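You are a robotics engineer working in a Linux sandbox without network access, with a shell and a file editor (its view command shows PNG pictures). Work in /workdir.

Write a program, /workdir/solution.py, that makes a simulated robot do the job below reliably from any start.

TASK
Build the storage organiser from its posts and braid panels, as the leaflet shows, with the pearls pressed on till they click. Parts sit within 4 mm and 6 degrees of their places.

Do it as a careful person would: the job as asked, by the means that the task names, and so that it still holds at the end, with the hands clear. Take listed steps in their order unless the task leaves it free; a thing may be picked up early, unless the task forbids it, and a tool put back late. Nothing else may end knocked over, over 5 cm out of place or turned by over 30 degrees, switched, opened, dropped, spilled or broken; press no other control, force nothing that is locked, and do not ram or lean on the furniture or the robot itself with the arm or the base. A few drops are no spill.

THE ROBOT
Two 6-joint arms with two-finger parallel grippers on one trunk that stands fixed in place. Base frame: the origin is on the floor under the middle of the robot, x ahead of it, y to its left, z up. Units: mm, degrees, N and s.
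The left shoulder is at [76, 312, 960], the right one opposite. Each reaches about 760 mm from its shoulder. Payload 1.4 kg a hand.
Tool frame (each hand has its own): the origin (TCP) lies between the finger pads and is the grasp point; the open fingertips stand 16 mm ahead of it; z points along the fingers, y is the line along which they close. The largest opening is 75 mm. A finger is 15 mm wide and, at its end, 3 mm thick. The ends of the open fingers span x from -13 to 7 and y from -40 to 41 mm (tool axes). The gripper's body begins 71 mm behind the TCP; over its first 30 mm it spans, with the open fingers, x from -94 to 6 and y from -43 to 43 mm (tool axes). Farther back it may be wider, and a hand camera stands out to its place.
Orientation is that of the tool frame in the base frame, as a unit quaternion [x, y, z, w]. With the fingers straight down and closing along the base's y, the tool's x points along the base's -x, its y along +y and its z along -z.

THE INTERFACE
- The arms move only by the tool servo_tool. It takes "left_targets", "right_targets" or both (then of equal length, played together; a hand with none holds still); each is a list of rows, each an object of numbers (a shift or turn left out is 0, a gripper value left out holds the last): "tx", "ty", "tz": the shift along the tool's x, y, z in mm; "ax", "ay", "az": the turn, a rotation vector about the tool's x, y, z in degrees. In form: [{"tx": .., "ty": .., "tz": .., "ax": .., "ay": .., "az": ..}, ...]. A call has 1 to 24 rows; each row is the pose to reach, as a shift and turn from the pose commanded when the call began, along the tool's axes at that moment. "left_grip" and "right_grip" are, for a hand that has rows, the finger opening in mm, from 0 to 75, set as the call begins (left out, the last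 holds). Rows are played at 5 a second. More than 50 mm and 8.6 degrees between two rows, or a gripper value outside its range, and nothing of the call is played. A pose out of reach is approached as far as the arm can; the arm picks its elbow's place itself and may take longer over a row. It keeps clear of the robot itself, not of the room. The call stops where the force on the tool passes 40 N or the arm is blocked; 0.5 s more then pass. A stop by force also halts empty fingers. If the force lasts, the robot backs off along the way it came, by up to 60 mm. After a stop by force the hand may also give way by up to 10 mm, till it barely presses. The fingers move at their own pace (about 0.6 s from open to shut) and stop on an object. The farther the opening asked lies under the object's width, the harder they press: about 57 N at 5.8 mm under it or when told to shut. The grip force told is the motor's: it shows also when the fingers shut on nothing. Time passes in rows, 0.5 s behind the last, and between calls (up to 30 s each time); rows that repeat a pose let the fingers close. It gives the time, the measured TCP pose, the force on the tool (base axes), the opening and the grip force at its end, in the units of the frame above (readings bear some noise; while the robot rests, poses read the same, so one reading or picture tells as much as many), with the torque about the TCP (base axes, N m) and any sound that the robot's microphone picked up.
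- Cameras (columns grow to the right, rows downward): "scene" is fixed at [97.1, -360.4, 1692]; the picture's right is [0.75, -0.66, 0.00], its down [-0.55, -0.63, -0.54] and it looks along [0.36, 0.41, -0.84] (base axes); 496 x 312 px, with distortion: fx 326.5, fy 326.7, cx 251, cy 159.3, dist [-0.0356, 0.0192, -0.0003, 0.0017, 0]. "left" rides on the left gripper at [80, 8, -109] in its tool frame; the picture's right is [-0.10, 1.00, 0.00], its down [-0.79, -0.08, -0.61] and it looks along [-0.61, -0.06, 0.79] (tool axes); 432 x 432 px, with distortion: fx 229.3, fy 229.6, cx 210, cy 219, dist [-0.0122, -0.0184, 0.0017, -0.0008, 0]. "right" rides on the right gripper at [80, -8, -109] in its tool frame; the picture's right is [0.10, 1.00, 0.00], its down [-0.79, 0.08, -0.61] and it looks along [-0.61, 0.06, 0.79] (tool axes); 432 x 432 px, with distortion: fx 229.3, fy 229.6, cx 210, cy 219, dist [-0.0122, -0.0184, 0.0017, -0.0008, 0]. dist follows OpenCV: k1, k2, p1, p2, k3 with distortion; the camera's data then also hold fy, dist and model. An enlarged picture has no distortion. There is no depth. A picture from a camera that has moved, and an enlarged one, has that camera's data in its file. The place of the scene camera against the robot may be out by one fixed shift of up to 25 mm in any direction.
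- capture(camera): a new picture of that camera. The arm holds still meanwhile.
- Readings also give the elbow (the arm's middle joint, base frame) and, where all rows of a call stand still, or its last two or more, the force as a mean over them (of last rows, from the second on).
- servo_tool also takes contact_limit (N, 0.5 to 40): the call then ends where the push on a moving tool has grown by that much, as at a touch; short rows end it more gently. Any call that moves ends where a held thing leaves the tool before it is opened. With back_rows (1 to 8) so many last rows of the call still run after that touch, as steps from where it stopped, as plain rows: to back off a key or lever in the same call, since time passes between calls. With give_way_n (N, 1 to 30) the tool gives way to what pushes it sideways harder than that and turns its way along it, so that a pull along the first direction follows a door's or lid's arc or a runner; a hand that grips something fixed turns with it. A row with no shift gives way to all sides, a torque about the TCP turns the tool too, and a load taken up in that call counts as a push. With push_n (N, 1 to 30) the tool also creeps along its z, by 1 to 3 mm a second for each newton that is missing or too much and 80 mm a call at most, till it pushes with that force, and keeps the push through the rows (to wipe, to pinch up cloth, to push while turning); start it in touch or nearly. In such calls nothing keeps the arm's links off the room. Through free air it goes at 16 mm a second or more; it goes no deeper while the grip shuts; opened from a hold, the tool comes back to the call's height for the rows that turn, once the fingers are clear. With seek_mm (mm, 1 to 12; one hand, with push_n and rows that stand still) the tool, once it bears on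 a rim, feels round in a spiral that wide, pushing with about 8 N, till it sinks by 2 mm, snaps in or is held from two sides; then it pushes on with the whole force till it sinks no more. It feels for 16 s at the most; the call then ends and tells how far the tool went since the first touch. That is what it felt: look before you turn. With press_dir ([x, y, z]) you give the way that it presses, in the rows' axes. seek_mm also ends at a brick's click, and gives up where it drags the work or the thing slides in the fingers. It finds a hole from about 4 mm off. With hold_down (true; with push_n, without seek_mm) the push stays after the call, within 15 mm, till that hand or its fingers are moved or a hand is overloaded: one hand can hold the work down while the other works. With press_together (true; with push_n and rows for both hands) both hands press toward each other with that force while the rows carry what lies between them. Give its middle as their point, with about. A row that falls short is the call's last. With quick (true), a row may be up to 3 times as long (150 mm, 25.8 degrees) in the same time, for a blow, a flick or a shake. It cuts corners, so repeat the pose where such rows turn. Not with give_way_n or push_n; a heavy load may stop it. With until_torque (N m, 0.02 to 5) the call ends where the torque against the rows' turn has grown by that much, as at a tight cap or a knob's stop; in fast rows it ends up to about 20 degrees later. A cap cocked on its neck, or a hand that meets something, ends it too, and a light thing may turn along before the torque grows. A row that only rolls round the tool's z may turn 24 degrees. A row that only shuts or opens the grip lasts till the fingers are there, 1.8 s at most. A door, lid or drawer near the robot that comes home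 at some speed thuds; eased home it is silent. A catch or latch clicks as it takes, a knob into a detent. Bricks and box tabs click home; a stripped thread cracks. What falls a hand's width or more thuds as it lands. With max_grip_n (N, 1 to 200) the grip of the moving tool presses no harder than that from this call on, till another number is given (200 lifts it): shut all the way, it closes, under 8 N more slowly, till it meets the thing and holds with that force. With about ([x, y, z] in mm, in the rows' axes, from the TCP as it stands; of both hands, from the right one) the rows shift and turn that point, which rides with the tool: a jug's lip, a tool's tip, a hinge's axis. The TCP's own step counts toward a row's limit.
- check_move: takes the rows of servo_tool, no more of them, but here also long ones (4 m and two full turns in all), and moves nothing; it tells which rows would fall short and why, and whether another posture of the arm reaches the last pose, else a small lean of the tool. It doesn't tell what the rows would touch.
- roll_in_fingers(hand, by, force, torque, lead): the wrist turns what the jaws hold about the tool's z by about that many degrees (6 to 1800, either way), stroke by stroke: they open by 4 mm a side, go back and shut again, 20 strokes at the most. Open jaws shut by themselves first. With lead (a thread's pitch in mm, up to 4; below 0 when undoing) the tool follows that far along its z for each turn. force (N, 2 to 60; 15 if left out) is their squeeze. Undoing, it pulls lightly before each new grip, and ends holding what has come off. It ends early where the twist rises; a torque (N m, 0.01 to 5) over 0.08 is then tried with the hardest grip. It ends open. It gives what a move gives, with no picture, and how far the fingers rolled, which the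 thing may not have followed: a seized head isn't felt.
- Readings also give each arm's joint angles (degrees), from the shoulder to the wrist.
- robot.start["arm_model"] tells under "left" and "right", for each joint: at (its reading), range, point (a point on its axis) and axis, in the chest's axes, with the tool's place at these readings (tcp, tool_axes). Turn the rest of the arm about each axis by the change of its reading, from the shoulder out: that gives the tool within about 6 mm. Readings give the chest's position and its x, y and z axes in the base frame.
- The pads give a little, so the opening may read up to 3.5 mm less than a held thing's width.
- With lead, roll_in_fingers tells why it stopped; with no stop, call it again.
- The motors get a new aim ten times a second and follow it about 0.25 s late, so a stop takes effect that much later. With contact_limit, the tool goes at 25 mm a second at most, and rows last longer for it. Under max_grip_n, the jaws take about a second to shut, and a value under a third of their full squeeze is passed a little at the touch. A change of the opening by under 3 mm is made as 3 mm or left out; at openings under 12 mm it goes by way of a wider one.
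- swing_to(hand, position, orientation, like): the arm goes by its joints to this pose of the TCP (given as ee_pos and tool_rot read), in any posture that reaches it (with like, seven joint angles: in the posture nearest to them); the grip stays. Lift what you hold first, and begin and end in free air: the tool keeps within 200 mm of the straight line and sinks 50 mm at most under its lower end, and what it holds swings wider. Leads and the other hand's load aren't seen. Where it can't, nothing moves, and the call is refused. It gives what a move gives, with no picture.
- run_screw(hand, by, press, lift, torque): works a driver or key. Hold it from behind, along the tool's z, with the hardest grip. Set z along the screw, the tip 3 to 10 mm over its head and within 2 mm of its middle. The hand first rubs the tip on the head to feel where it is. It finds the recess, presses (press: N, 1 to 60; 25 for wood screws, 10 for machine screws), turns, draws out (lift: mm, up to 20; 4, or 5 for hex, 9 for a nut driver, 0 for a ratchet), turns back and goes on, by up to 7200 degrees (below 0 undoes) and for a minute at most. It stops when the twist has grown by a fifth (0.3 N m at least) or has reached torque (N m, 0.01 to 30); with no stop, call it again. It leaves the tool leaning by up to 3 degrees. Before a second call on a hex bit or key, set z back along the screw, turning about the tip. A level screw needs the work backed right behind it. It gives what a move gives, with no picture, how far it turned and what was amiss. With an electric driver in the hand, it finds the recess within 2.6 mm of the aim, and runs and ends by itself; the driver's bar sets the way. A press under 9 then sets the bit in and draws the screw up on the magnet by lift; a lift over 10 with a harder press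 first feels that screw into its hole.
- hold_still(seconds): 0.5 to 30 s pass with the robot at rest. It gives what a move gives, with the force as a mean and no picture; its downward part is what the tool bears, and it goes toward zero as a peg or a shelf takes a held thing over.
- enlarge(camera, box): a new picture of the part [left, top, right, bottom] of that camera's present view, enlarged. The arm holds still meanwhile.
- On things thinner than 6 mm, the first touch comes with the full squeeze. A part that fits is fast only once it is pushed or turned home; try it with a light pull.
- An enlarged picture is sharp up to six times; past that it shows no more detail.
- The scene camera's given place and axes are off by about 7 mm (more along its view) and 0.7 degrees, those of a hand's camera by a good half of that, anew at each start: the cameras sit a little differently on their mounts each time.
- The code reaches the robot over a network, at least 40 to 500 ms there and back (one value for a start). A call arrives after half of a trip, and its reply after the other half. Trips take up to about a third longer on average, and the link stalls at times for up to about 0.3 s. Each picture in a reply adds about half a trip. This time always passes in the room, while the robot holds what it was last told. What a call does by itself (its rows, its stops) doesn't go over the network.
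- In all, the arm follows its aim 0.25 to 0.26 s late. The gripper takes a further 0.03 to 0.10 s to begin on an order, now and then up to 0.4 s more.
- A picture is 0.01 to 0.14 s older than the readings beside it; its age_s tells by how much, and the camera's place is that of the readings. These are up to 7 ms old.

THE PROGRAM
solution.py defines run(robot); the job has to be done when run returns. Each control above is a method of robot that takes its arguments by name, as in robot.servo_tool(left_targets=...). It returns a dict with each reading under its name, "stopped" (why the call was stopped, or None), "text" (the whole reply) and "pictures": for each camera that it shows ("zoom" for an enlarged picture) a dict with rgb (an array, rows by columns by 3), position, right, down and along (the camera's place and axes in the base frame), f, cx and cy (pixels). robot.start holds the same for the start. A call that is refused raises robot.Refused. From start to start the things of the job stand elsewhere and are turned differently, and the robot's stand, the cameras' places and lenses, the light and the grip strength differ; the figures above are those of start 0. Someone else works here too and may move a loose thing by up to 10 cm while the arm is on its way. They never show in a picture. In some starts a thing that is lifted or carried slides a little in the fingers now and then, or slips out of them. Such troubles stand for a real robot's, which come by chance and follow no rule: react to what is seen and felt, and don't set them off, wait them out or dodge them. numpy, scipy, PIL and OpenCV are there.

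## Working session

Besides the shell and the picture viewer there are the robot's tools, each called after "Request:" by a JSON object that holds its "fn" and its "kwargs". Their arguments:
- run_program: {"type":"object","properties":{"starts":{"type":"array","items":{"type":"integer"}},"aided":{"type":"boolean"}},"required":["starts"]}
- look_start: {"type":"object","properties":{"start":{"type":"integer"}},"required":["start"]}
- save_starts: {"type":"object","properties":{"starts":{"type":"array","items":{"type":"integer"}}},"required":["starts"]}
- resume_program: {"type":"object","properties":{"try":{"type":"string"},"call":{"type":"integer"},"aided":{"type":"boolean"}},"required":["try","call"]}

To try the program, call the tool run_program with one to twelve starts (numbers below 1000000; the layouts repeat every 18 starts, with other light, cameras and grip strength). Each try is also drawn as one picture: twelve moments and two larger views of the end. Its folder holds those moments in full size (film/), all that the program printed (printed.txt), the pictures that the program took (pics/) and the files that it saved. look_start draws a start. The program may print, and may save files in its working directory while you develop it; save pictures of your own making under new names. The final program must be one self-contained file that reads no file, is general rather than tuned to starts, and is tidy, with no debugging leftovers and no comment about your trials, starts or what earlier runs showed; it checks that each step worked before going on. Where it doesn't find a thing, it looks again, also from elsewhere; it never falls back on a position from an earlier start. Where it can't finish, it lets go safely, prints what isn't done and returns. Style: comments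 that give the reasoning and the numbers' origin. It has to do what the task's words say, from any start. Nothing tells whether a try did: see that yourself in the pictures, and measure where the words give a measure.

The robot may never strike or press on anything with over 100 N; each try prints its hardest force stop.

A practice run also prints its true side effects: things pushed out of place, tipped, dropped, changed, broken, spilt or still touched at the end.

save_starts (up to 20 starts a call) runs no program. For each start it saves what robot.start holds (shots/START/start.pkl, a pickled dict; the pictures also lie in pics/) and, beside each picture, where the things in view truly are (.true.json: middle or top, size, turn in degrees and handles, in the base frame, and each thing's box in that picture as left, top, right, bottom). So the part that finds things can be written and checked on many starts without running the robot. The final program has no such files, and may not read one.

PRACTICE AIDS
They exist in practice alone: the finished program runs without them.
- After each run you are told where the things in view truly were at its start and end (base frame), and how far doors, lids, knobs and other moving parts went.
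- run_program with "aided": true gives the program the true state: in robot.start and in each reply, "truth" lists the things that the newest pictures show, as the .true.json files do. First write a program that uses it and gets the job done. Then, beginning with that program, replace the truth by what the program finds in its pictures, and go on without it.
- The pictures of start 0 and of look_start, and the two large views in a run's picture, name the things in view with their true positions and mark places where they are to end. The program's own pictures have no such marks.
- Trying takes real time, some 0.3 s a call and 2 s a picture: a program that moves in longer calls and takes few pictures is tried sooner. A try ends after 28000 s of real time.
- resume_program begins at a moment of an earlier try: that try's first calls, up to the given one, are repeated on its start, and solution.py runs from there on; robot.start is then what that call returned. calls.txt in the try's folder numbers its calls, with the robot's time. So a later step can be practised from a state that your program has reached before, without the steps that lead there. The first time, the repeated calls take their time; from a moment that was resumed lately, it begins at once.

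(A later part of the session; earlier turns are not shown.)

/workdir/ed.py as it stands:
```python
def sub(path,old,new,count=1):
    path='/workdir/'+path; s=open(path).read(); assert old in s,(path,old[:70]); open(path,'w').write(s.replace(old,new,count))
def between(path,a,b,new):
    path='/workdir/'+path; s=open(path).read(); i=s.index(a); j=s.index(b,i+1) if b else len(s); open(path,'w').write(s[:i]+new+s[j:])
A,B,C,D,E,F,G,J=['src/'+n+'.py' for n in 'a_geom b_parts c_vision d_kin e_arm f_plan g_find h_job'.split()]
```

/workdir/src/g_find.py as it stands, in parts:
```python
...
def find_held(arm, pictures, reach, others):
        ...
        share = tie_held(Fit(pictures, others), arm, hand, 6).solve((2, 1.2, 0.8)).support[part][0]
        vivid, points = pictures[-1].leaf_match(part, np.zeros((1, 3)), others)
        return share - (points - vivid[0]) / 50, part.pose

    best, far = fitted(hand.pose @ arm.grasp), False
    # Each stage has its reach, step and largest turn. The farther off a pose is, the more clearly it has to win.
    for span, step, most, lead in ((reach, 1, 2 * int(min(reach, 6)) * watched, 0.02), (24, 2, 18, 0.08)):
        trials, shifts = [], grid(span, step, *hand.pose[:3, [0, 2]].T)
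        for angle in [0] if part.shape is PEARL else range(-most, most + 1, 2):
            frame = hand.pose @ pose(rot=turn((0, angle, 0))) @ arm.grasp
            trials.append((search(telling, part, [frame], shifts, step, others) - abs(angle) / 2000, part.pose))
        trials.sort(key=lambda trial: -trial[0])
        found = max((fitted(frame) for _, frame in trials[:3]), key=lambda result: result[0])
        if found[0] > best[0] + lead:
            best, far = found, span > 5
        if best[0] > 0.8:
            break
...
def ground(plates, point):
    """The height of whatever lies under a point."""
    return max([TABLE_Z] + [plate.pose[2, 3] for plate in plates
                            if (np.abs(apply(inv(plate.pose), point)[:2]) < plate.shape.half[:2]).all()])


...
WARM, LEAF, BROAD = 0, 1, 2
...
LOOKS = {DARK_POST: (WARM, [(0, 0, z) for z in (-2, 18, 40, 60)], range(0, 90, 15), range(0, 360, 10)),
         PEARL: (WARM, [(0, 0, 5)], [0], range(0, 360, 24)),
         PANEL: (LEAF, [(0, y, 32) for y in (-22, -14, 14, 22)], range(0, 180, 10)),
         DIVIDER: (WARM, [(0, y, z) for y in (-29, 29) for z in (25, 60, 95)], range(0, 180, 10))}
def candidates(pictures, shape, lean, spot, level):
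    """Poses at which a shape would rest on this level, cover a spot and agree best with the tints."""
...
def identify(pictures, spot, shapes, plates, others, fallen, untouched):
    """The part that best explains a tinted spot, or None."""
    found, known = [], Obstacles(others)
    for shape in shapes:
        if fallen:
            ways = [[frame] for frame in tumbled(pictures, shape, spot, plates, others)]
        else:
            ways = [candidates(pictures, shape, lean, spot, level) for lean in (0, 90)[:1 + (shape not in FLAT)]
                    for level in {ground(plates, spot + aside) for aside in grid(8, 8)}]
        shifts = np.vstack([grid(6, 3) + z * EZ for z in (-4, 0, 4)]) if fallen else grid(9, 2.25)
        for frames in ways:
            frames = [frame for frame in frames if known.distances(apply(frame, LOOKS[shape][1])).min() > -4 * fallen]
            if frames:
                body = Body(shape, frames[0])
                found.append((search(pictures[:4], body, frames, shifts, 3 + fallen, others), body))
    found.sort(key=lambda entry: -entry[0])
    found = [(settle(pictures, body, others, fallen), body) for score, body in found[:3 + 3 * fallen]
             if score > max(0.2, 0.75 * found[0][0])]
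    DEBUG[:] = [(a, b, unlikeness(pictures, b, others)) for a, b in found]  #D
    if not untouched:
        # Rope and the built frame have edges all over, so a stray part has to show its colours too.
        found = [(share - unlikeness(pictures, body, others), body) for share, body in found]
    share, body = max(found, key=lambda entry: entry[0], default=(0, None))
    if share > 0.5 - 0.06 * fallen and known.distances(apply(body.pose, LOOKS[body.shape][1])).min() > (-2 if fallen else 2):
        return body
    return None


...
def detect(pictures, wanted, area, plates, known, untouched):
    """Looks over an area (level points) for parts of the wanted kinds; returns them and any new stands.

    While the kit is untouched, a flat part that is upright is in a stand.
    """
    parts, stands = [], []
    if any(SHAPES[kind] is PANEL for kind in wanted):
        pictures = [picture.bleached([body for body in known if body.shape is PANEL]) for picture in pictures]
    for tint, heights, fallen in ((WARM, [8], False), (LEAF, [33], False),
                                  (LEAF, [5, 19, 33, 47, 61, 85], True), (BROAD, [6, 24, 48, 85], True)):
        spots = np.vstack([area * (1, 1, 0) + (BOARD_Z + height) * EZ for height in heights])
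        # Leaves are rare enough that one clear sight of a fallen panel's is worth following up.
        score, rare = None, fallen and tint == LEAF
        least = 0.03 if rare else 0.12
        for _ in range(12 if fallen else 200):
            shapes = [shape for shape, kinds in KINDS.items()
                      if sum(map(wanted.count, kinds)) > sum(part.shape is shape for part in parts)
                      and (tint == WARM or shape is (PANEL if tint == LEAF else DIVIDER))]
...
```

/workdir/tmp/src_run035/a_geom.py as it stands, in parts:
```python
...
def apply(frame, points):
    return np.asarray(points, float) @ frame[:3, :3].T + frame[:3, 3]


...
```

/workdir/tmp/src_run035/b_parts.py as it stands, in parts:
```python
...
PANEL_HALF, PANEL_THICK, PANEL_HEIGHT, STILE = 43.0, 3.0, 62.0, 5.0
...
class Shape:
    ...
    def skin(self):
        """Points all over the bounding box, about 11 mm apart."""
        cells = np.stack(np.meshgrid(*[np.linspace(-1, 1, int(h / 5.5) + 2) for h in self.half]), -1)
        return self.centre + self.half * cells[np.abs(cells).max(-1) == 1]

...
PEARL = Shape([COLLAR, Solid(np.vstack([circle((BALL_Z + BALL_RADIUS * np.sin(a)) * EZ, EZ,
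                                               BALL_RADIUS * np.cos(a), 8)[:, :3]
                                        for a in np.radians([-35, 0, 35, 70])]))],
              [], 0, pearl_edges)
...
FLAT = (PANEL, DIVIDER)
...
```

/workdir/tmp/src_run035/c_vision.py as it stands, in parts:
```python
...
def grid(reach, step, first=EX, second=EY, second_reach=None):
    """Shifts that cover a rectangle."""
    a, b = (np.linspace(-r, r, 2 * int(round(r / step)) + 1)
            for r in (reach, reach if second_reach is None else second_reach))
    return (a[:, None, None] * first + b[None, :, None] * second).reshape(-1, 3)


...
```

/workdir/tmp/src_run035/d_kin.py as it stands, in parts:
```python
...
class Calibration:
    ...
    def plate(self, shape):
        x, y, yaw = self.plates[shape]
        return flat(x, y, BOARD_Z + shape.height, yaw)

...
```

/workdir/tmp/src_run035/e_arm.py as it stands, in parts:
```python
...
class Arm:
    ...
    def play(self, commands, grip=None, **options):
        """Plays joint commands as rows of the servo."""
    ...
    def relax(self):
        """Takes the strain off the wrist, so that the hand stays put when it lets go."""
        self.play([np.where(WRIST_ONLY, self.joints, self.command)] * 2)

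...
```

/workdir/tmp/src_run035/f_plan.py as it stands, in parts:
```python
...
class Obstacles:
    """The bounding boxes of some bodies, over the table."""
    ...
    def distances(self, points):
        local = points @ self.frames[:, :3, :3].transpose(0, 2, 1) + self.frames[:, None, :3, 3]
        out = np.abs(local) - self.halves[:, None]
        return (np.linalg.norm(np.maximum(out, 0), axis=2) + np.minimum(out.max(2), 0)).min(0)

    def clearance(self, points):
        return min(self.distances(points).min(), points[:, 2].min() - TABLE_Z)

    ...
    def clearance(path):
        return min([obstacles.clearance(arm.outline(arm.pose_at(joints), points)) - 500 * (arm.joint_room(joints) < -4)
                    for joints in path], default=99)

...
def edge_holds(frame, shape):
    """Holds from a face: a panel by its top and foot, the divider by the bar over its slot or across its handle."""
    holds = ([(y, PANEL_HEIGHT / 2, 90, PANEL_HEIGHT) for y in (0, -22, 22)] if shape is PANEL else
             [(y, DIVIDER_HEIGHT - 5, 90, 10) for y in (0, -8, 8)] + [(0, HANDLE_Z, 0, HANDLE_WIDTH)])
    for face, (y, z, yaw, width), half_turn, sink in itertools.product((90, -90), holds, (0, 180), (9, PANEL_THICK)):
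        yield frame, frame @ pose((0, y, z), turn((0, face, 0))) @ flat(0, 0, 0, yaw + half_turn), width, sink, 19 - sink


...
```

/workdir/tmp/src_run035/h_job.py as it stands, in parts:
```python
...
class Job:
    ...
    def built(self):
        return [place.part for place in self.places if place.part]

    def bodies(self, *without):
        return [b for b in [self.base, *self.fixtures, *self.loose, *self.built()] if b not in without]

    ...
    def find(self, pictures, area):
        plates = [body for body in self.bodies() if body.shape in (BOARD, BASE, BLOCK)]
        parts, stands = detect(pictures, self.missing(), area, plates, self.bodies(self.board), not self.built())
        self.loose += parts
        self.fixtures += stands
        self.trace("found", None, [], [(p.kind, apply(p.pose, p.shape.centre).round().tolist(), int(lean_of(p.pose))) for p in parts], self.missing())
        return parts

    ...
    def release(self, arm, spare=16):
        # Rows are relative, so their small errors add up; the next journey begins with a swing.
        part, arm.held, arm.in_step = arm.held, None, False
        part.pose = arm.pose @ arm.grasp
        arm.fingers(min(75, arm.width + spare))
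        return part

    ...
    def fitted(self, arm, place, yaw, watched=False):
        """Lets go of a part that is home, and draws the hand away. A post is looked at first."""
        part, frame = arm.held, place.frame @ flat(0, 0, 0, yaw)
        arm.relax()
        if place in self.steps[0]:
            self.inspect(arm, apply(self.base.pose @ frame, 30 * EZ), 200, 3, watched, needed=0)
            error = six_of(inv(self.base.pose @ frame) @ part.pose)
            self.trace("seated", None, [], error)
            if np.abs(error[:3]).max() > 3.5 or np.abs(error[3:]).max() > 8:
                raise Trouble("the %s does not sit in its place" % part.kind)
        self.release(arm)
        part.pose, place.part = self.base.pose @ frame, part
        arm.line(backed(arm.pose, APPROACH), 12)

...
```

View /workdir/tmp/m.png

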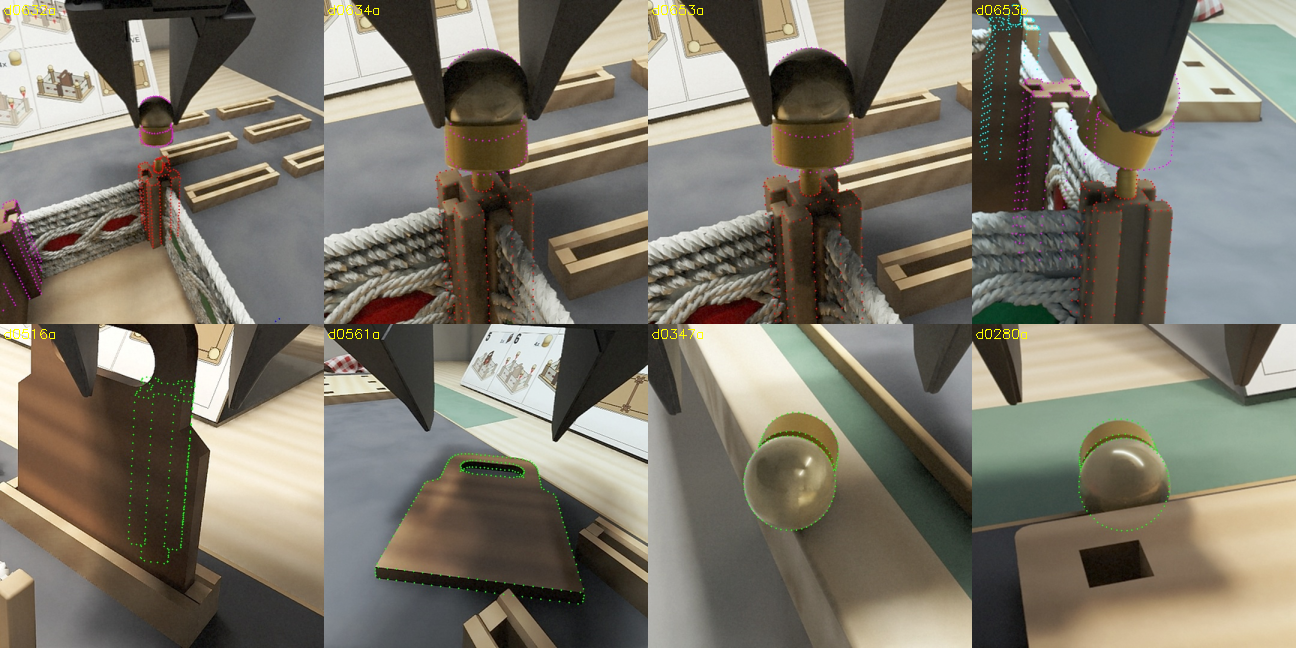

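```bash
cd /workdir; python3 - <<'E'
from ed import *
sub(G,"        for angle in [0] if part.shape is PEARL else range(-most, most + 1, 2):","        for angle in range(-most, most + 1, 2):")
sub(J,"""        arm.relax()
        part = self.release(arm, 24)""","""        arm.play([arm.joints] * 3)      # if it still pressed, the hand would drop onto the board as it opens
        part = self.release(arm, 24)""")
sub(F,"(0, 180), (9, PANEL_THICK)):","(0, 180), (9, PANEL_THICK + 1.5)):")
sub(G,"""    for tint, heights, fallen in ((WARM, [8], False), (LEAF, [33], False),
""","""    for tint, heights, fallen in ((WARM, [8] if untouched else [8, 23], False), (LEAF, [33], False),
""")
sub(G,"""            ways = [candidates(pictures, shape, lean, spot, level) for lean in (0, 90)[:1 + (shape not in FLAT)]
                    for level in {ground(plates, spot + aside) for aside in grid(8, 8)}]
""","""            # A post that has dropped may lie with one end on a plate.
            leans = (0,) if shape in FLAT else (0, 90) if untouched or shape is PEARL else (0, 90, 78, 102)
            ways = [candidates(pictures, shape, lean, spot, level) for lean in leans
                    for level in {ground(plates, spot + aside) for aside in grid(8 if lean % 90 == 0 else 50, 8)}]
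""")
sub(G,"""            frames = [frame for frame in frames if known.distances(apply(frame, LOOKS[shape][1])).min() > -4 * fallen]
""","""            frames = [frame for frame in frames if known.distances(apply(frame, LOOKS[shape][1])).min() > -4 * fallen
                      and (untouched or fallen or -5 < support.clearance(apply(frame, shape.skin())) < 3)]
""")
sub(G,"    found, known = [], Obstacles(others)\n","    found, known, support = [], Obstacles(others), Obstacles(plates)\n")
sub(J,"self.bodies(self.board), not self.built())","self.bodies(self.board), not self.carrying)")
E
cat exp/drop.py exp/d1.py
```

```text
# development only: drop flat parts on purpose, to practise the recovery
import random
def test_drop(self,arm,spot,lean):
    frame=flat(spot[0],spot[1],spot[2],random.choice([0,0,90,45,-45])+random.uniform(-15,15))
    tools=[frame@flat(0,0,0,y)@pose(rot=turn((0,lean,0)))@inv(arm.grasp) for y in (0,180,90,270)]
    tool=next((t for t in tools if arm.room(t)>3),None)
    if tool is None: tool=arm.pose
    self.go(arm,tool); P('   DROP',COUNT[0],arm.held.kind,(arm.pose@arm.grasp)[:3,3],lean)
    arm.fingers(40); arm.fingers(0)
    raise Trouble('dropped on purpose')
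def run(robot):
    job=Job(Counted(robot)); job.survey(); job.slide_to=None
    random.seed(int(job.base.pose[0,3]*100))
    shift=np.r_[WORK_SPOT+(30,0)-job.base.pose[:2,3],0]
    for p in job.places: p.frame=shifted(p.frame,job.base.pose[:3,:3].T@shift)
    job.loose=[p for p in job.loose]; 
    order=[job.steps[1],job.steps[3],job.steps[2]]; state=dict(n=0)
    job.open_places=lambda: order[min(state['n']//2,2)] if COUNT[0]<300 else []
    def fake(self,arm,place,yaw):
        if state['n']%2:
            tool=pose((380,0,900),tool_axes(-30*arm.side,18)); self.go(arm,tool)
            try:
                self.watch(arm,apply(arm.pose@arm.grasp,30*EZ),10); pics=[a.look(apply(arm.pose@arm.grasp,30*EZ),200) for a in (arm,self.other(arm))]
                arm.held.pose=arm.pose@arm.grasp; b=arm.held.pose; self.trace('held',pics,[arm.held])
            except Trouble as e: P('nowatch')
        state['n']+=1
        b=self.base.pose[:3,3]; spot=random.choice([(b[0]-130,b[1]-100),(b[0]-140,b[1]),(b[0]-130,b[1]-200),(b[0]-30,b[1]-125),(b[0]-70,b[1]-40)])
        test_drop(self,arm,(*spot,870),random.choice([-1,1])*random.uniform(12,35))
    Job.insert_panel=fake; Job.review=lambda s:None
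    Job.__getstate__=lambda s:{k:v for k,v in s.__dict__.items() if k!='open_places'}|dict(carrying=None)
    _built=Job.built; _f=Job.find
    global detect
    _d=detect; detect=lambda *a:_d(*a[:-1],False)
    try: job.build()
    except Stuck as e: P('STUCK',e); print('STUCK',e)
    job.withdraw()
```

```bash
cd /workdir && cat build.py && wc -l src/*.py && ls runs/035_start50/*.pkl | head -30 && ls runs/035_start60/*.pkl | head -30 && cat tmp/g1.py && cat tmp/fb.py
```

```text
import sys,glob,re
out=''.join(open(f).read() for f in sorted(glob.glob('/workdir/src/[a-y]_*.py')))
if len(sys.argv)==1:
    out='\n'.join(l for l in out.split('\n') if not l.endswith('#D') and not l.strip().startswith('self.trace('))
    out=re.sub(r'\n{4,}','\n\n\n',out).rstrip()+'\n'
    assert 'trace' not in out and 'DEBUG' not in out
for f in sys.argv[1:]: out+='\n\n'+open(f).read()
open('/workdir/solution.py','w').write(out); compile(out,'s','exec'); print(len(out.splitlines()),'lines')
   136 src/a_geom.py
   186 src/b_parts.py
   307 src/c_vision.py
   203 src/d_kin.py
   172 src/e_arm.py
   250 src/f_plan.py
   382 src/g_find.py
   982 src/h_job.py
  2618 total
runs/035_start50/find275.pkl
runs/035_start50/find293.pkl
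runs/035_start50/find307.pkl
runs/035_start50/find319.pkl
runs/035_start50/find332.pkl
runs/035_start50/find344.pkl
runs/035_start50/find357.pkl
runs/035_start50/find378.pkl
runs/035_start50/find392.pkl
runs/035_start50/find405.pkl
runs/035_start50/find426.pkl
runs/035_start50/find440.pkl
runs/035_start50/find453.pkl
runs/035_start50/find465.pkl
runs/035_start50/state111.pkl
runs/035_start50/state141.pkl
runs/035_start50/state166.pkl
runs/035_start50/state185.pkl
runs/035_start50/state205.pkl
runs/035_start50/state247.pkl
runs/035_start50/state293.pkl
runs/035_start50/state465.pkl
runs/035_start50/state486.pkl
runs/035_start50/state513.pkl
runs/035_start50/state536.pkl
runs/035_start50/state552.pkl
runs/035_start50/state570.pkl
runs/035_start50/state588.pkl
runs/035_start50/state607.pkl
runs/035_start50/state99.pkl
runs/035_start60/find642.pkl
runs/035_start60/find654.pkl
runs/035_start60/find666.pkl
runs/035_start60/find678.pkl
runs/035_start60/state105.pkl
runs/035_start60/state129.pkl
runs/035_start60/state145.pkl
runs/035_start60/state165.pkl
runs/035_start60/state194.pkl
runs/035_start60/state220.pkl
runs/035_start60/state244.pkl
runs/035_start60/state270.pkl
runs/035_start60/state293.pkl
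runs/035_start60/state309.pkl
runs/035_start60/state323.pkl
runs/035_start60/state337.pkl
runs/035_start60/state352.pkl
runs/035_start60/state378.pkl
runs/035_start60/state404.pkl
runs/035_start60/state435.pkl
runs/035_start60/state465.pkl
runs/035_start60/state495.pkl
runs/035_start60/state526.pkl
runs/035_start60/state555.pkl
runs/035_start60/state581.pkl
runs/035_start60/state615.pkl
runs/035_start60/state642.pkl
runs/035_start60/state678.pkl
runs/035_start60/state698.pkl
runs/035_start60/state737.pkl
from lib import *
import sys
rows=[]
for a in sys.argv[1:]:
    job,pictures,area=restore(a)
    rows.append(np.hstack([draw(p,[],0.85) for p in pictures[1::2]]))
cv2.imwrite('tmp/m.png',np.vstack(rows))
# benchmark of the fallen-part finder
from lib import *
import sys,time
cv2.setNumThreads(1)
T={'032_start0/find115':(368,-133,753),'032_start1/find118':None,'032_start1/find144':(387,-121,751),'032_start1/find172':None,'032_start1/find190':None,'032_start1/find207':None,
'032_start3/find116':None,'032_start8/find116':(432,2,767),'032_start14/find115':(363,-16,753),'030_start21/find460':(427,-66,762),
'033_start0/find116':(450,-69,766),'033_start0/find157':(389,-47,758),'033_start0/find206':(315,58,753),'033_start0/find228':(389,-129,760),'033_start0/find244':(381,-222,753),'033_start0/find288':(379,-183,752),
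'033_start8/find115':(490,-90,766),'033_start8/find159':(342,62,751),'033_start8/find186':(338,-120,752),'033_start8/find208':(338,-120,752),'033_start14/find115':(430,-56,767),'033_start14/find158':(379,-43,752),
'033_start14/find188':None,'033_start14/find225':None,'033_start14/find238':None,'033_start3/find116':(494,42,768),'033_start3/find165':None,'033_start3/find177':None,'033_start1/find115':(457,1,767),'033_start1/find159':(405,-17,780),'033_start1/find186':(322,49,752),'034_start36/find378':(441,-78,780),'034_start38/find571':(482,-64,775),'034_start40/find475':(436,95,780),'034_start46/find531':(471,-186,780),'034_start47/find484':(407,-63,780)}
names=list(T)[int(sys.argv[1])::2] if sys.argv[1].isdigit() else sys.argv[1:]
for a in names:
    job,pictures,area=restore(a+'.pkl'); [vars(p).pop('tints',0) for p in pictures]; job.places[0].part=job.places[0].part or Body(LIGHT_POST,pose((0,0,0))); job.loose=[p for p in job.loose if p.shape in FLAT or job.built()[1:] or p is not [q for q in job.loose if q.kind=='light post'][0]]; t=time.time(); DEBUG2.clear()
    cs=[]
    for p in pictures[1::2]:
        d=p.camera[:3,:3]@np.r_[(np.array(p.rgb.shape[1::-1])/2-p.centre)/p.focal,1]; cs.append(p.camera[:3,3]+d*(BOARD_Z-p.camera[2,3])/d[2])
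    centre=np.median(cs,0); dist=np.abs(job.table()-centre).max(1); miss=job.missing()
    inner=job.find(pictures,job.table()[dist<135]); outer=job.find(pictures,job.table()[(dist>125)&(dist<240)])
    def tag(c): return 'T' if T[a] is not None and np.linalg.norm(c-T[a])<8 else 'F'
    cands=[x for d in DEBUG2 for x in d[4]]
    tr=sorted([(x[0],x[3]) for x in cands if tag(x[4])=='T'])[::-1][:1]; fa=[(x[0],x[3]) for x in cands if tag(x[4])=='F']
    print('%-20s'%a[1:],miss[-1][:5],'%2.0fs'%(time.time()-t),'want' if T[a] else 'none','in',[tag(apply(p.pose,p.shape.centre)) for p in inner],'out',[tag(apply(p.pose,p.shape.centre)) for p in outer],'true',tr,'false',sorted(fa,key=lambda x:-x[0]*x[1])[:2],flush=True)
```

```bash
cd /workdir && cat src/g_find.py
```

```text
# ---------------------------------------------------------------- finding things


def rectified(picture, xs, ys, z, camera=None):
    """The picture's colours on a level grid, and which of them it really shows."""
    points = np.stack(np.broadcast_arrays(xs[:, None], ys[None], z), -1).astype(float)
    local = apply(inv(picture.camera if camera is None else camera), points)
    uv = picture.pixels(local)
    seen = picture.inside(uv) & (local[..., 2] > 30)
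    seen[seen] = ~picture.hidden(apply(picture.camera, local[seen]), [], 4)
    return picture.sample(uv), seen


def spot_plate(picture, shape, pitches):
    """The likeliest pose of a light plate on the dark board; the camera's pitch may be off."""
    step, rim, top = 3.0, 14, BOARD_Z + shape.height
    xs, ys = np.arange(150, 850, step), np.arange(-450, 650, step)
    reach = np.ceil(np.hypot(*shape.half[:2]) / step + 5) * step
    x, y = np.meshgrid(*[np.arange(-reach, reach + 1, step)] * 2, indexing="ij")
    best = (-np.inf, None)
    for pitch in pitches:
        camera = picture.camera @ pose(rot=turn((pitch, 0, 0)))
        rgb, seen = rectified(picture, xs, ys, top, camera)
        light = np.log(rgb[..., 0] + 15)
        light = (np.clip(light - np.median(light[seen]), -0.6, 0.6) * seen).astype(np.float32)
        for yaw in range(-45, 46, 3):
            c, s = np.cos(np.radians(yaw)), np.sin(np.radians(yaw))
            out = np.maximum(abs(c * x + s * y) - shape.half[0], abs(c * y - s * x) - shape.half[1])
            band = np.abs(out) < rim
            template = -np.sign(out) * band
            match = cv2.matchTemplate(light, (template - band * template[band].mean()).astype(np.float32), cv2.TM_CCORR)
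            i, j = np.unravel_index(match.argmax(), match.shape)
            if match[i, j] > best[0]:
                best = (match[i, j], picture.camera @ inv(camera) @ flat(xs[i] + reach, ys[j] + reach, top, yaw))
    return best[1]


def sight_plate(calibration, picture, shape, guess, reach):
    """Fits a plate's holes near guess; if they are there, the calibration learns from it."""
    plate = Body(shape, guess)
    turns = [guess @ pose(rot=turn((0, lean, yaw))) for yaw in (-3, 0, 3) for lean in (-3, 0, 3)]
    search([picture], plate, turns if reach > 10 else [guess], grid(reach, 2), 2)
    fit = Fit([picture]).tie(plate, [15, 15, 15, 4, 4, 4]).solve((5, 3, 2, 1.5, 1))
    share, count = fit.support[plate]
    if share < 0.7 or count < 70:
        return False
    calibration.add(picture, plate, fit.information)
    return True


def aimed(arm, eye, target, swivel=0.0, lean=0.0):
    """A pose within reach whose camera, near eye, has target in the clear part of its picture."""
    for _ in range(70):
        sight = np.asarray(target, float) - eye
        tilt = np.degrees(np.arctan2(np.hypot(*sight[:2]), -sight[2])) - 20
        rot = tool_axes(np.degrees(np.arctan2(sight[1], sight[0])) + swivel, tilt, lean)
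        tool = pose(eye - rot @ camera_mount(arm.side)[:3, 3], rot)
        if arm.room(tool) > 5:
            break
        eye = eye + (5 * EX if eye[0] < 215 else 0.1 * (np.array([250, 300 * arm.side, 1060]) - eye))
    return tool


def viewpoint(arm, target, across, obstacles, other_joints):
    """Where a free hand's camera best watches target, looking along the level direction across."""
    mount, points, options = camera_mount(arm.side), hand_points(arm.width), []
    for azimuth, elevation, distance, aside in itertools.product(
            range(-150, 151, 15), (20, 30, 40, 50), (200, 250, 300, 360), (-25, 0, 25)):
        sight = turn((0, 0, azimuth)) @ turn((0, elevation, 0)) @ EX
        rot = tool_axes(azimuth + aside, 70 - elevation)
        tool = pose(target - distance * sight - rot @ mount[:3, 3], rot)
        cost = distance / 300 + elevation / 60 + abs(aside) / 200 + 0.7 / (abs(sight @ across) + 0.05)
        if (tool[1, 3] - target[1]) * arm.side > 0 and backed(tool, TOOL_LENGTH)[0, 3] > 170:
            hidden = obstacles.distances(target - np.outer(range(24, 150, 8), sight)).min() < 4
            options.append((cost + 0.6 * hidden, tool))
    for cost, tool in sorted(options, key=lambda option: option[0]):
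        if (arm.room(tool) > 6 and obstacles.clearance(arm.outline(tool, points)) > 35
                and all(arms_gap(arm.joints_at(tool), joints, arm.side) > 70 for joints in other_joints)):
            return tool
    raise Trouble("there is no place to watch from")


def locate(pictures, part, reach, others=()):
    """Fits a part that rests on the table, near where it was; returns how well it matches."""
    start = part.pose
    middle = apply(start, part.shape.centre)
    frames = [pose(middle) @ flat(0, 0, 0, yaw) @ pose(-middle) @ start for yaw in (0, -8, 8)]
    step = reach / 10
    search(pictures, part, frames, grid(reach, step), step, others)
    found, middle, best = part.pose, apply(part.pose, part.shape.centre), (-1,)
    # A picture tells little of the distance, so the fit is begun at several.
    for nearer in (0, 3, 6, -4, 11, -11):
        part.pose = shifted(found, nearer * unit(pictures[0].camera[:3, 3] - middle))
        fit = Fit(pictures, others).tie(part, [9, 9, 2, 0.4, 0.4, 20], found, axes=inv(found) @ pose(middle)).solve()
        best = max(best, (fit.support[part][0] - abs(nearer) / 150, fit.support[part], part.pose), key=lambda entry: entry[0])
        if best[0] > 0.9:
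            break
    part.pose = best[2]
    return best[1]


def locate_in_stand(pictures, part, reach, others=()):
    """Seen edge on, a panel is little more than a line, so it is fitted together with its stand."""
    stand = part.stand
    part.pose = stand.pose
    shift = best_shift(pictures, [part, stand], grid(reach, 1, *stand.pose[:3, :2].T, 6), 1, [*others, part])[0]
    part.pose = stand.pose = shifted(stand.pose, shift)
    fit = Fit(pictures, others).tie(stand, [5, 5, 0.7, 0.2, 0.2, 3]).tie(part, [0.7, 1, 0.3, 0.2, 1.5, 0.7], to=stand)
    return fit.solve((3.5, 2.5, 1.5, 0.9, 0.6)).borne_out([part, stand])


def tie_held(fit, arm, hand, slack):
    """The pads leave a part free to slide and turn in their own plane only."""
    across = 0.8 * min(slack, 1)
    sigma = [2.5 * slack, across, 2.5 * slack, across, 2 * slack, across]
    return fit.tie(arm.held, sigma, arm.grasp, to=hand, axes=inv(arm.grasp))


def find_held(arm, pictures, reach, others):
    """Seeks the held part in the fingers, first within reach (mm); returns whether it had moved much."""
    part, hand, watched = arm.held, pictures[0].hand, len(pictures) > 1
    # Its own hand sees a flat part edge on, which tells nothing of a slide.
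    telling = pictures[-1:] if part.shape in FLAT else pictures

    def fitted(frame):
        part.pose = frame
        share = tie_held(Fit(pictures, others), arm, hand, 6).solve((2, 1.2, 0.8)).support[part][0]
        vivid, points = pictures[-1].leaf_match(part, np.zeros((1, 3)), others)
        return share - (points - vivid[0]) / 50, part.pose

    best, far = fitted(hand.pose @ arm.grasp), False
    # Each stage has its reach, step and largest turn. The farther off a pose is, the more clearly it has to win.
    for span, step, most, lead in ((reach, 1, 2 * int(min(reach, 6)) * watched, 0.02), (24, 2, 18, 0.08)):
        trials, shifts = [], grid(span, step, *hand.pose[:3, [0, 2]].T)
        for angle in range(-most, most + 1, 2):
            frame = hand.pose @ pose(rot=turn((0, angle, 0))) @ arm.grasp
            trials.append((search(telling, part, [frame], shifts, step, others) - abs(angle) / 2000, part.pose))
        trials.sort(key=lambda trial: -trial[0])
        found = max((fitted(frame) for _, frame in trials[:3]), key=lambda result: result[0])
        if found[0] > best[0] + lead:
            best, far = found, span > 5
        if best[0] > 0.8:
            break
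    # Seen edge on, one face is easily taken for the other.
    for angle in (-3, 3) if part.shape in FLAT and best[0] < 0.7 else ():
        found = fitted(best[1] @ inv(arm.grasp) @ pose(rot=turn(angle * arm.grasp[:3, 1])) @ arm.grasp)
        if found[0] > best[0] + 0.05:
            best, far = found, True
    part.pose = best[1]
    return far


def outline(pictures, shape, frames, shifts):
    """A large thing such as the board, found by its outline, or None."""
    body = Body(shape, frames[0])
    search(pictures, body, frames, shifts, 10)
    fit = Fit(pictures).tie(body, [20, 20, 0.1, 0.02, 0.02, 5]).solve((9, 6, 4, 3))
    return body if fit.support[body][0] > 0.4 else None


def ground(plates, point):
    """The height of whatever lies under a point."""
    return max([TABLE_Z] + [plate.pose[2, 3] for plate in plates
                            if (np.abs(apply(inv(plate.pose), point)[:2]) < plate.shape.half[:2]).all()])


def votes(pictures, points, others=()):
    """The tints of points in the room, over all pictures that show them. Only what is really there agrees."""
    total, weights = np.zeros((len(points), 3)), np.full(len(points), 0.3)
    for picture in pictures:
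        local = apply(inv(picture.camera), points)
        uv = picture.pixels(local)
        seen = picture.inside(uv) & (local[:, 2] > 30)
        if seen.any():
            seen[seen] = ~picture.hidden(points[seen], others, 4)
            weight = seen * np.minimum(picture.focal[0] / np.linalg.norm(local, axis=1), 1.2) ** 2
            total += weight[:, None] * picture.sample(uv, picture.tints) / 255
            weights += weight
    return (total / weights[:, None]) ** 2


WARM, LEAF, BROAD = 0, 1, 2
# Per shape: its tint, points that have it, and the turns (degrees) to try when it stands and when it lies.
LOOKS = {DARK_POST: (WARM, [(0, 0, z) for z in (-2, 18, 40, 60)], range(0, 90, 15), range(0, 360, 10)),
         PEARL: (WARM, [(0, 0, 5)], [0], range(0, 360, 24)),
         PANEL: (LEAF, [(0, y, 32) for y in (-22, -14, 14, 22)], range(0, 180, 10)),
         DIVIDER: (WARM, [(0, y, z) for y in (-29, 29) for z in (25, 60, 95)], range(0, 180, 10))}


def candidates(pictures, shape, lean, spot, level):
    """Poses at which a shape would rest on this level, cover a spot and agree best with the tints."""
    tint, marks, *turns = LOOKS[shape]
    half = np.abs(turn((0, lean, 0))) @ shape.half
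    cover = grid(half[0] + 6, max(4, half.max() / 9), second_reach=half[1] + 4)
    frames = [flat(*spot[:2], level + half[2], yaw) for yaw in turns[lean > 0]]
    shifts = np.array([cover @ frame[:3, :3].T for frame in frames])
    frames = [frame @ pose(rot=turn((0, lean, 0))) @ pose(-shape.centre) for frame in frames]
    points = np.array([apply(frame, marks) for frame in frames])[:, None] + shifts[:, :, None]
    match = np.sqrt(votes(pictures, points.reshape(-1, 3))[:, tint]).reshape(points.shape[:-1]).mean(2) ** 2
    best = match.max(1)
    chosen = np.argsort(-best)[:6 if half.max() > 2 * half[:2].min() + 25 or lean and shape is not PEARL else None]
    return [shifted(frames[k], shifts[k, match[k].argmax()]) for k in chosen
            if best[k] > max(0.8 * best.max(), (0.27, 0.08)[tint])]


def tumbled(pictures, shape, spot, plates, others):
    """Poses at which a flat part, leaning any way, would cover a spot, touch something and agree best with the tints."""
    tint, marks = LEAF if shape is PANEL else BROAD, LOOKS[shape][1]
    cells = np.stack(np.meshgrid(*[np.arange(-108, 109, 4)] * 3, indexing="ij"), -1)
    near = np.linalg.norm(cells, axis=-1) < np.linalg.norm(np.ptp(marks, axis=0)) + 16
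    table = np.zeros(near.shape)
    table[near] = np.sqrt(votes(pictures, spot + cells[near], others if tint == LEAF else ())[:, tint])
    low, high = np.min(marks, 0) - 4, np.max(marks, 0) + 4
    anchors = np.array(list(itertools.product(*(np.linspace(a, b, min(13, int((b - a) / 4) + 1)) for a, b in zip(low, high)))))
    offsets, found = (np.array(marks) - anchors[:, None]) / 4, []
    for angles in itertools.product(range(0, 180, 10), range(-75, 91, 15), range(0, 180 if shape is PANEL else 360, 15)):
        rot = Rotation.from_euler("ZXY", angles, degrees=True).as_matrix()
        match = table[tuple(np.rint(offsets @ rot.T).astype(int).T + 27)].mean(0)
        found.append((match.max(), pose(spot - rot @ anchors[match.argmax()], rot)))
    found.sort(key=lambda entry: -entry[0])
    skin, known = shape.skin()[::3], Obstacles(others + plates)
    resting = (frame for match, frame in found[:600]
               if match ** 2 > (0.015 if tint == LEAF else 0.2) and -8 < known.clearance(apply(frame, skin)) < 7)
    return list(itertools.islice(resting, 50))


def clearest(pictures, spot, others):
    """The six pictures that show a spot largest and least hidden."""
    points = spot + np.outer([0, 12, 25], EZ)
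    pictures = [p for p in pictures if p.inside(p.project(points), 8).any()]
    sizes = [p.scale(spot) * np.mean(p.inside(p.project(points), 8) & ~p.hidden(points, others)) for p in pictures]
    return [pictures[k] for k in np.argsort(sizes)[:-7:-1] if sizes[k] > 0]


def settle(pictures, part, others, fallen=False):
    """Fits a resting part to several pictures; returns the share of its edges that they bear out."""
    own = [copy.copy(picture) for picture in pictures]
    for picture in own:
        picture.hand = copy.copy(picture.hand)
    level = inv(part.pose) @ pose(apply(part.pose, part.shape.centre))
    # A panel's rows of rope look alike, so its height is not left to the fit.
    sigma = [9, 9, 9, 15, 15, 20] if fallen else [9, 9, 0.1 if part.shape is PANEL else 2, 0.5, 0.5, 20]
    fit = Fit(own, others).tie_hands(1, 0.2).tie(part, sigma, axes=level)
    share, count = fit.solve((5, 4, 3, 2, 1.5, 1) if fallen else (4, 2.5, 1.5, 1)).support[part]
    return count / (count / max(share, 0.01) + 15 * len(pictures))


def unlikeness(pictures, part, others):
    """What a fit loses where a part lacks its colours: the leaves, the divider's even wood, a collar's gold."""
    good, total = 0, 12
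    for picture in pictures:
        eye = unit(apply(inv(part.pose), picture.camera[:3, 3]))
        if part.shape is PANEL:
            vivid, count = picture.leaf_match(part, np.zeros((1, 3)), others)
            good, total = good + vivid[0], total + count
        elif part.shape is PEARL:
            collar = circle(4 * EZ, EZ, COLLAR_RADIUS, 24)[:, :3]
            gold = colours([picture], part, collar[collar[:, :2] @ eye[:2] > 3], others)[1:, 1]
            good, total = good + np.sum(gold > 0.35), total + len(gold)
        elif part.shape is DIVIDER and abs(eye[0]) > 0.25:
            face = colours([picture], part, grid(30, 10, EY, EZ) + (PANEL_THICK * np.sign(eye[0]), 0, 40), others)[1:].sum(1)
            if len(face):
                good, total = good + np.sum((abs(face - np.median(face)) < 0.2) & (face > 0.2)), total + len(face)
    # The share that a true part shows at least in good light, and how much falling short of it counts.
    usual, weight = {PANEL: (0.6, 0.4), PEARL: (0.4, 0.6), DIVIDER: (0.85, 2)}.get(part.shape, (0, 0))
    return weight * max(0, usual - good / total)


def identify(pictures, spot, shapes, plates, others, fallen, untouched):
    """The part that best explains a tinted spot, or None."""
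    found, known, support = [], Obstacles(others), Obstacles(plates)
    for shape in shapes:
        if fallen:
            ways = [[frame] for frame in tumbled(pictures, shape, spot, plates, others)]
        else:
            # A post that has dropped may lie with one end on a plate.
            leans = (0,) if shape in FLAT else (0, 90) if untouched or shape is PEARL else (0, 90, 78, 102)
            ways = [candidates(pictures, shape, lean, spot, level) for lean in leans
                    for level in {ground(plates, spot + aside) for aside in grid(8 if lean % 90 == 0 else 50, 8)}]
        shifts = np.vstack([grid(6, 3) + z * EZ for z in (-4, 0, 4)]) if fallen else grid(9, 2.25)
        for frames in ways:
            frames = [frame for frame in frames if known.distances(apply(frame, LOOKS[shape][1])).min() > -4 * fallen
                      and (untouched or fallen or -5 < support.clearance(apply(frame, shape.skin())) < 3)]
            if frames:
                body = Body(shape, frames[0])
                found.append((search(pictures[:4], body, frames, shifts, 3 + fallen, others), body))
    found.sort(key=lambda entry: -entry[0])
    found = [(settle(pictures, body, others, fallen), body) for score, body in found[:3 + 3 * fallen]
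             if score > max(0.2, 0.75 * found[0][0])]
    DEBUG[:] = [(a, b, unlikeness(pictures, b, others)) for a, b in found]  #D
    if not untouched:
        # Rope and the built frame have edges all over, so a stray part has to show its colours too.
        found = [(share - unlikeness(pictures, body, others), body) for share, body in found]
    share, body = max(found, key=lambda entry: entry[0], default=(0, None))
    if share > 0.5 - 0.06 * fallen and known.distances(apply(body.pose, LOOKS[body.shape][1])).min() > (-2 if fallen else 2):
        return body
    return None


def colours(pictures, part, marks, others):
    """Red over green and green over blue (as logarithms) at points of a part, in each picture that shows them."""
    points, seen = apply(part.pose, marks), [(99, 99, 99)]
    for picture in pictures:
        uv = picture.project(points)
        seen += list(picture.sample(uv)[picture.inside(uv) & ~picture.hidden(points, others)])
    return -np.diff(np.log(np.array(seen) + 10))


def shade(pictures, part, others):
    """Above zero for a light post or a red panel, below it for a dark post or a green panel."""
    if part.shape is PANEL:
        face = colours(pictures, part, grid(28, 2, EY, EZ, 10) + 32 * EZ, others)
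        return np.percentile(face[:, 0], (4, 96)).sum() - 0.15
    # Light wood is yellower than dark wood, and the stud is gold.
    wood, stud = (np.median(np.diff(colours(pictures, part, np.outer(heights, EZ), others)))
                  for heights in (range(5, 64, 6), (69, 71, 73)))
    return wood + stud / 2 - 0.15


KINDS = {DARK_POST: ("dark post", "light post"), PANEL: ("green panel", "red panel"),
         PEARL: ("pearl",), DIVIDER: ("divider",)}


def detect(pictures, wanted, area, plates, known, untouched):
    """Looks over an area (level points) for parts of the wanted kinds; returns them and any new stands.

    While the kit is untouched, a flat part that is upright is in a stand.
    """
    parts, stands = [], []
    if any(SHAPES[kind] is PANEL for kind in wanted):
        pictures = [picture.bleached([body for body in known if body.shape is PANEL]) for picture in pictures]
    for tint, heights, fallen in ((WARM, [8] if untouched else [8, 23], False), (LEAF, [33], False),
                                  (LEAF, [5, 19, 33, 47, 61, 85], True), (BROAD, [6, 24, 48, 85], True)):
        spots = np.vstack([area * (1, 1, 0) + (BOARD_Z + height) * EZ for height in heights])
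        # Leaves are rare enough that one clear sight of a fallen panel's is worth following up.
        score, rare = None, fallen and tint == LEAF
        least = 0.03 if rare else 0.12
        for _ in range(12 if fallen else 200):
            shapes = [shape for shape, kinds in KINDS.items()
                      if sum(map(wanted.count, kinds)) > sum(part.shape is shape for part in parts)
                      and (tint == WARM or shape is (PANEL if tint == LEAF else DIVIDER))]
            if not shapes:
                break
            others = known + parts + stands
            if score is None:
                score = votes(pictures, spots, others if rare else ())[:, tint]
                spots, score = spots[score > 0.8 * least], score[score > 0.8 * least]
                near = cKDTree(spots).query_ball_point(spots, 6.5)
                score = np.array([score[k].sum() / 9 for k in near]) * (Obstacles(others).distances(spots) > 6)
            if not len(score) or score.max() < least:
                break
            spot = spots[score.argmax()]
            score[np.linalg.norm(spots - spot, axis=1) < 16] = 0
            clear = clearest(pictures, spot, others)
            part = identify(clear, spot, shapes, plates, others, fallen, untouched and not fallen)
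            DEBUG2.append((tint, fallen, spot, part, [(round(float(a), 2), KINDS[b.shape][0][:5], int(lean_of(b.pose) > 45), round(float(c), 2), apply(b.pose, b.shape.centre).round()) for a, b, c in DEBUG]))  #D
            if part:
                part.shade = shade(clear, part, others) if len(KINDS[part.shape]) > 1 else 0
            if part and (part.shape is not PANEL or KINDS[PANEL][int(part.shade > 0)] in wanted):
                parts.append(part)
                new = [part]
                if part.shape in FLAT and untouched and not fallen:
                    part.stand = Body(STAND, flat(*part.pose[:3, 3], yaw_of(part.pose)))
                    stands.append(part.stand)
                    new.append(part.stand)
                    locate_in_stand(clear, part, 6, others)
                # What lies behind the new part only seemed tinted.
                behind = (score > least) & (np.linalg.norm(spots - spot, axis=1) < 170)
                score[behind] = np.minimum(score[behind], votes(pictures, spots[behind], others + new)[:, tint])
                score[Obstacles(new).distances(spots) < 8] = 0
    for shape, kinds in KINDS.items():
        alike = sorted((part for part in parts if part.shape is shape), key=lambda part: part.shade)
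        first = np.clip(sum(part.shade < 0 for part in alike), len(alike) - wanted.count(kinds[-1]), wanted.count(kinds[0]))
        for index, part in enumerate(alike):
            part.kind = kinds[0 if index < first else -1]
            part.shape = SHAPES[part.kind]
    return parts, stands


DEBUG, DEBUG2 = [], []  #D
```

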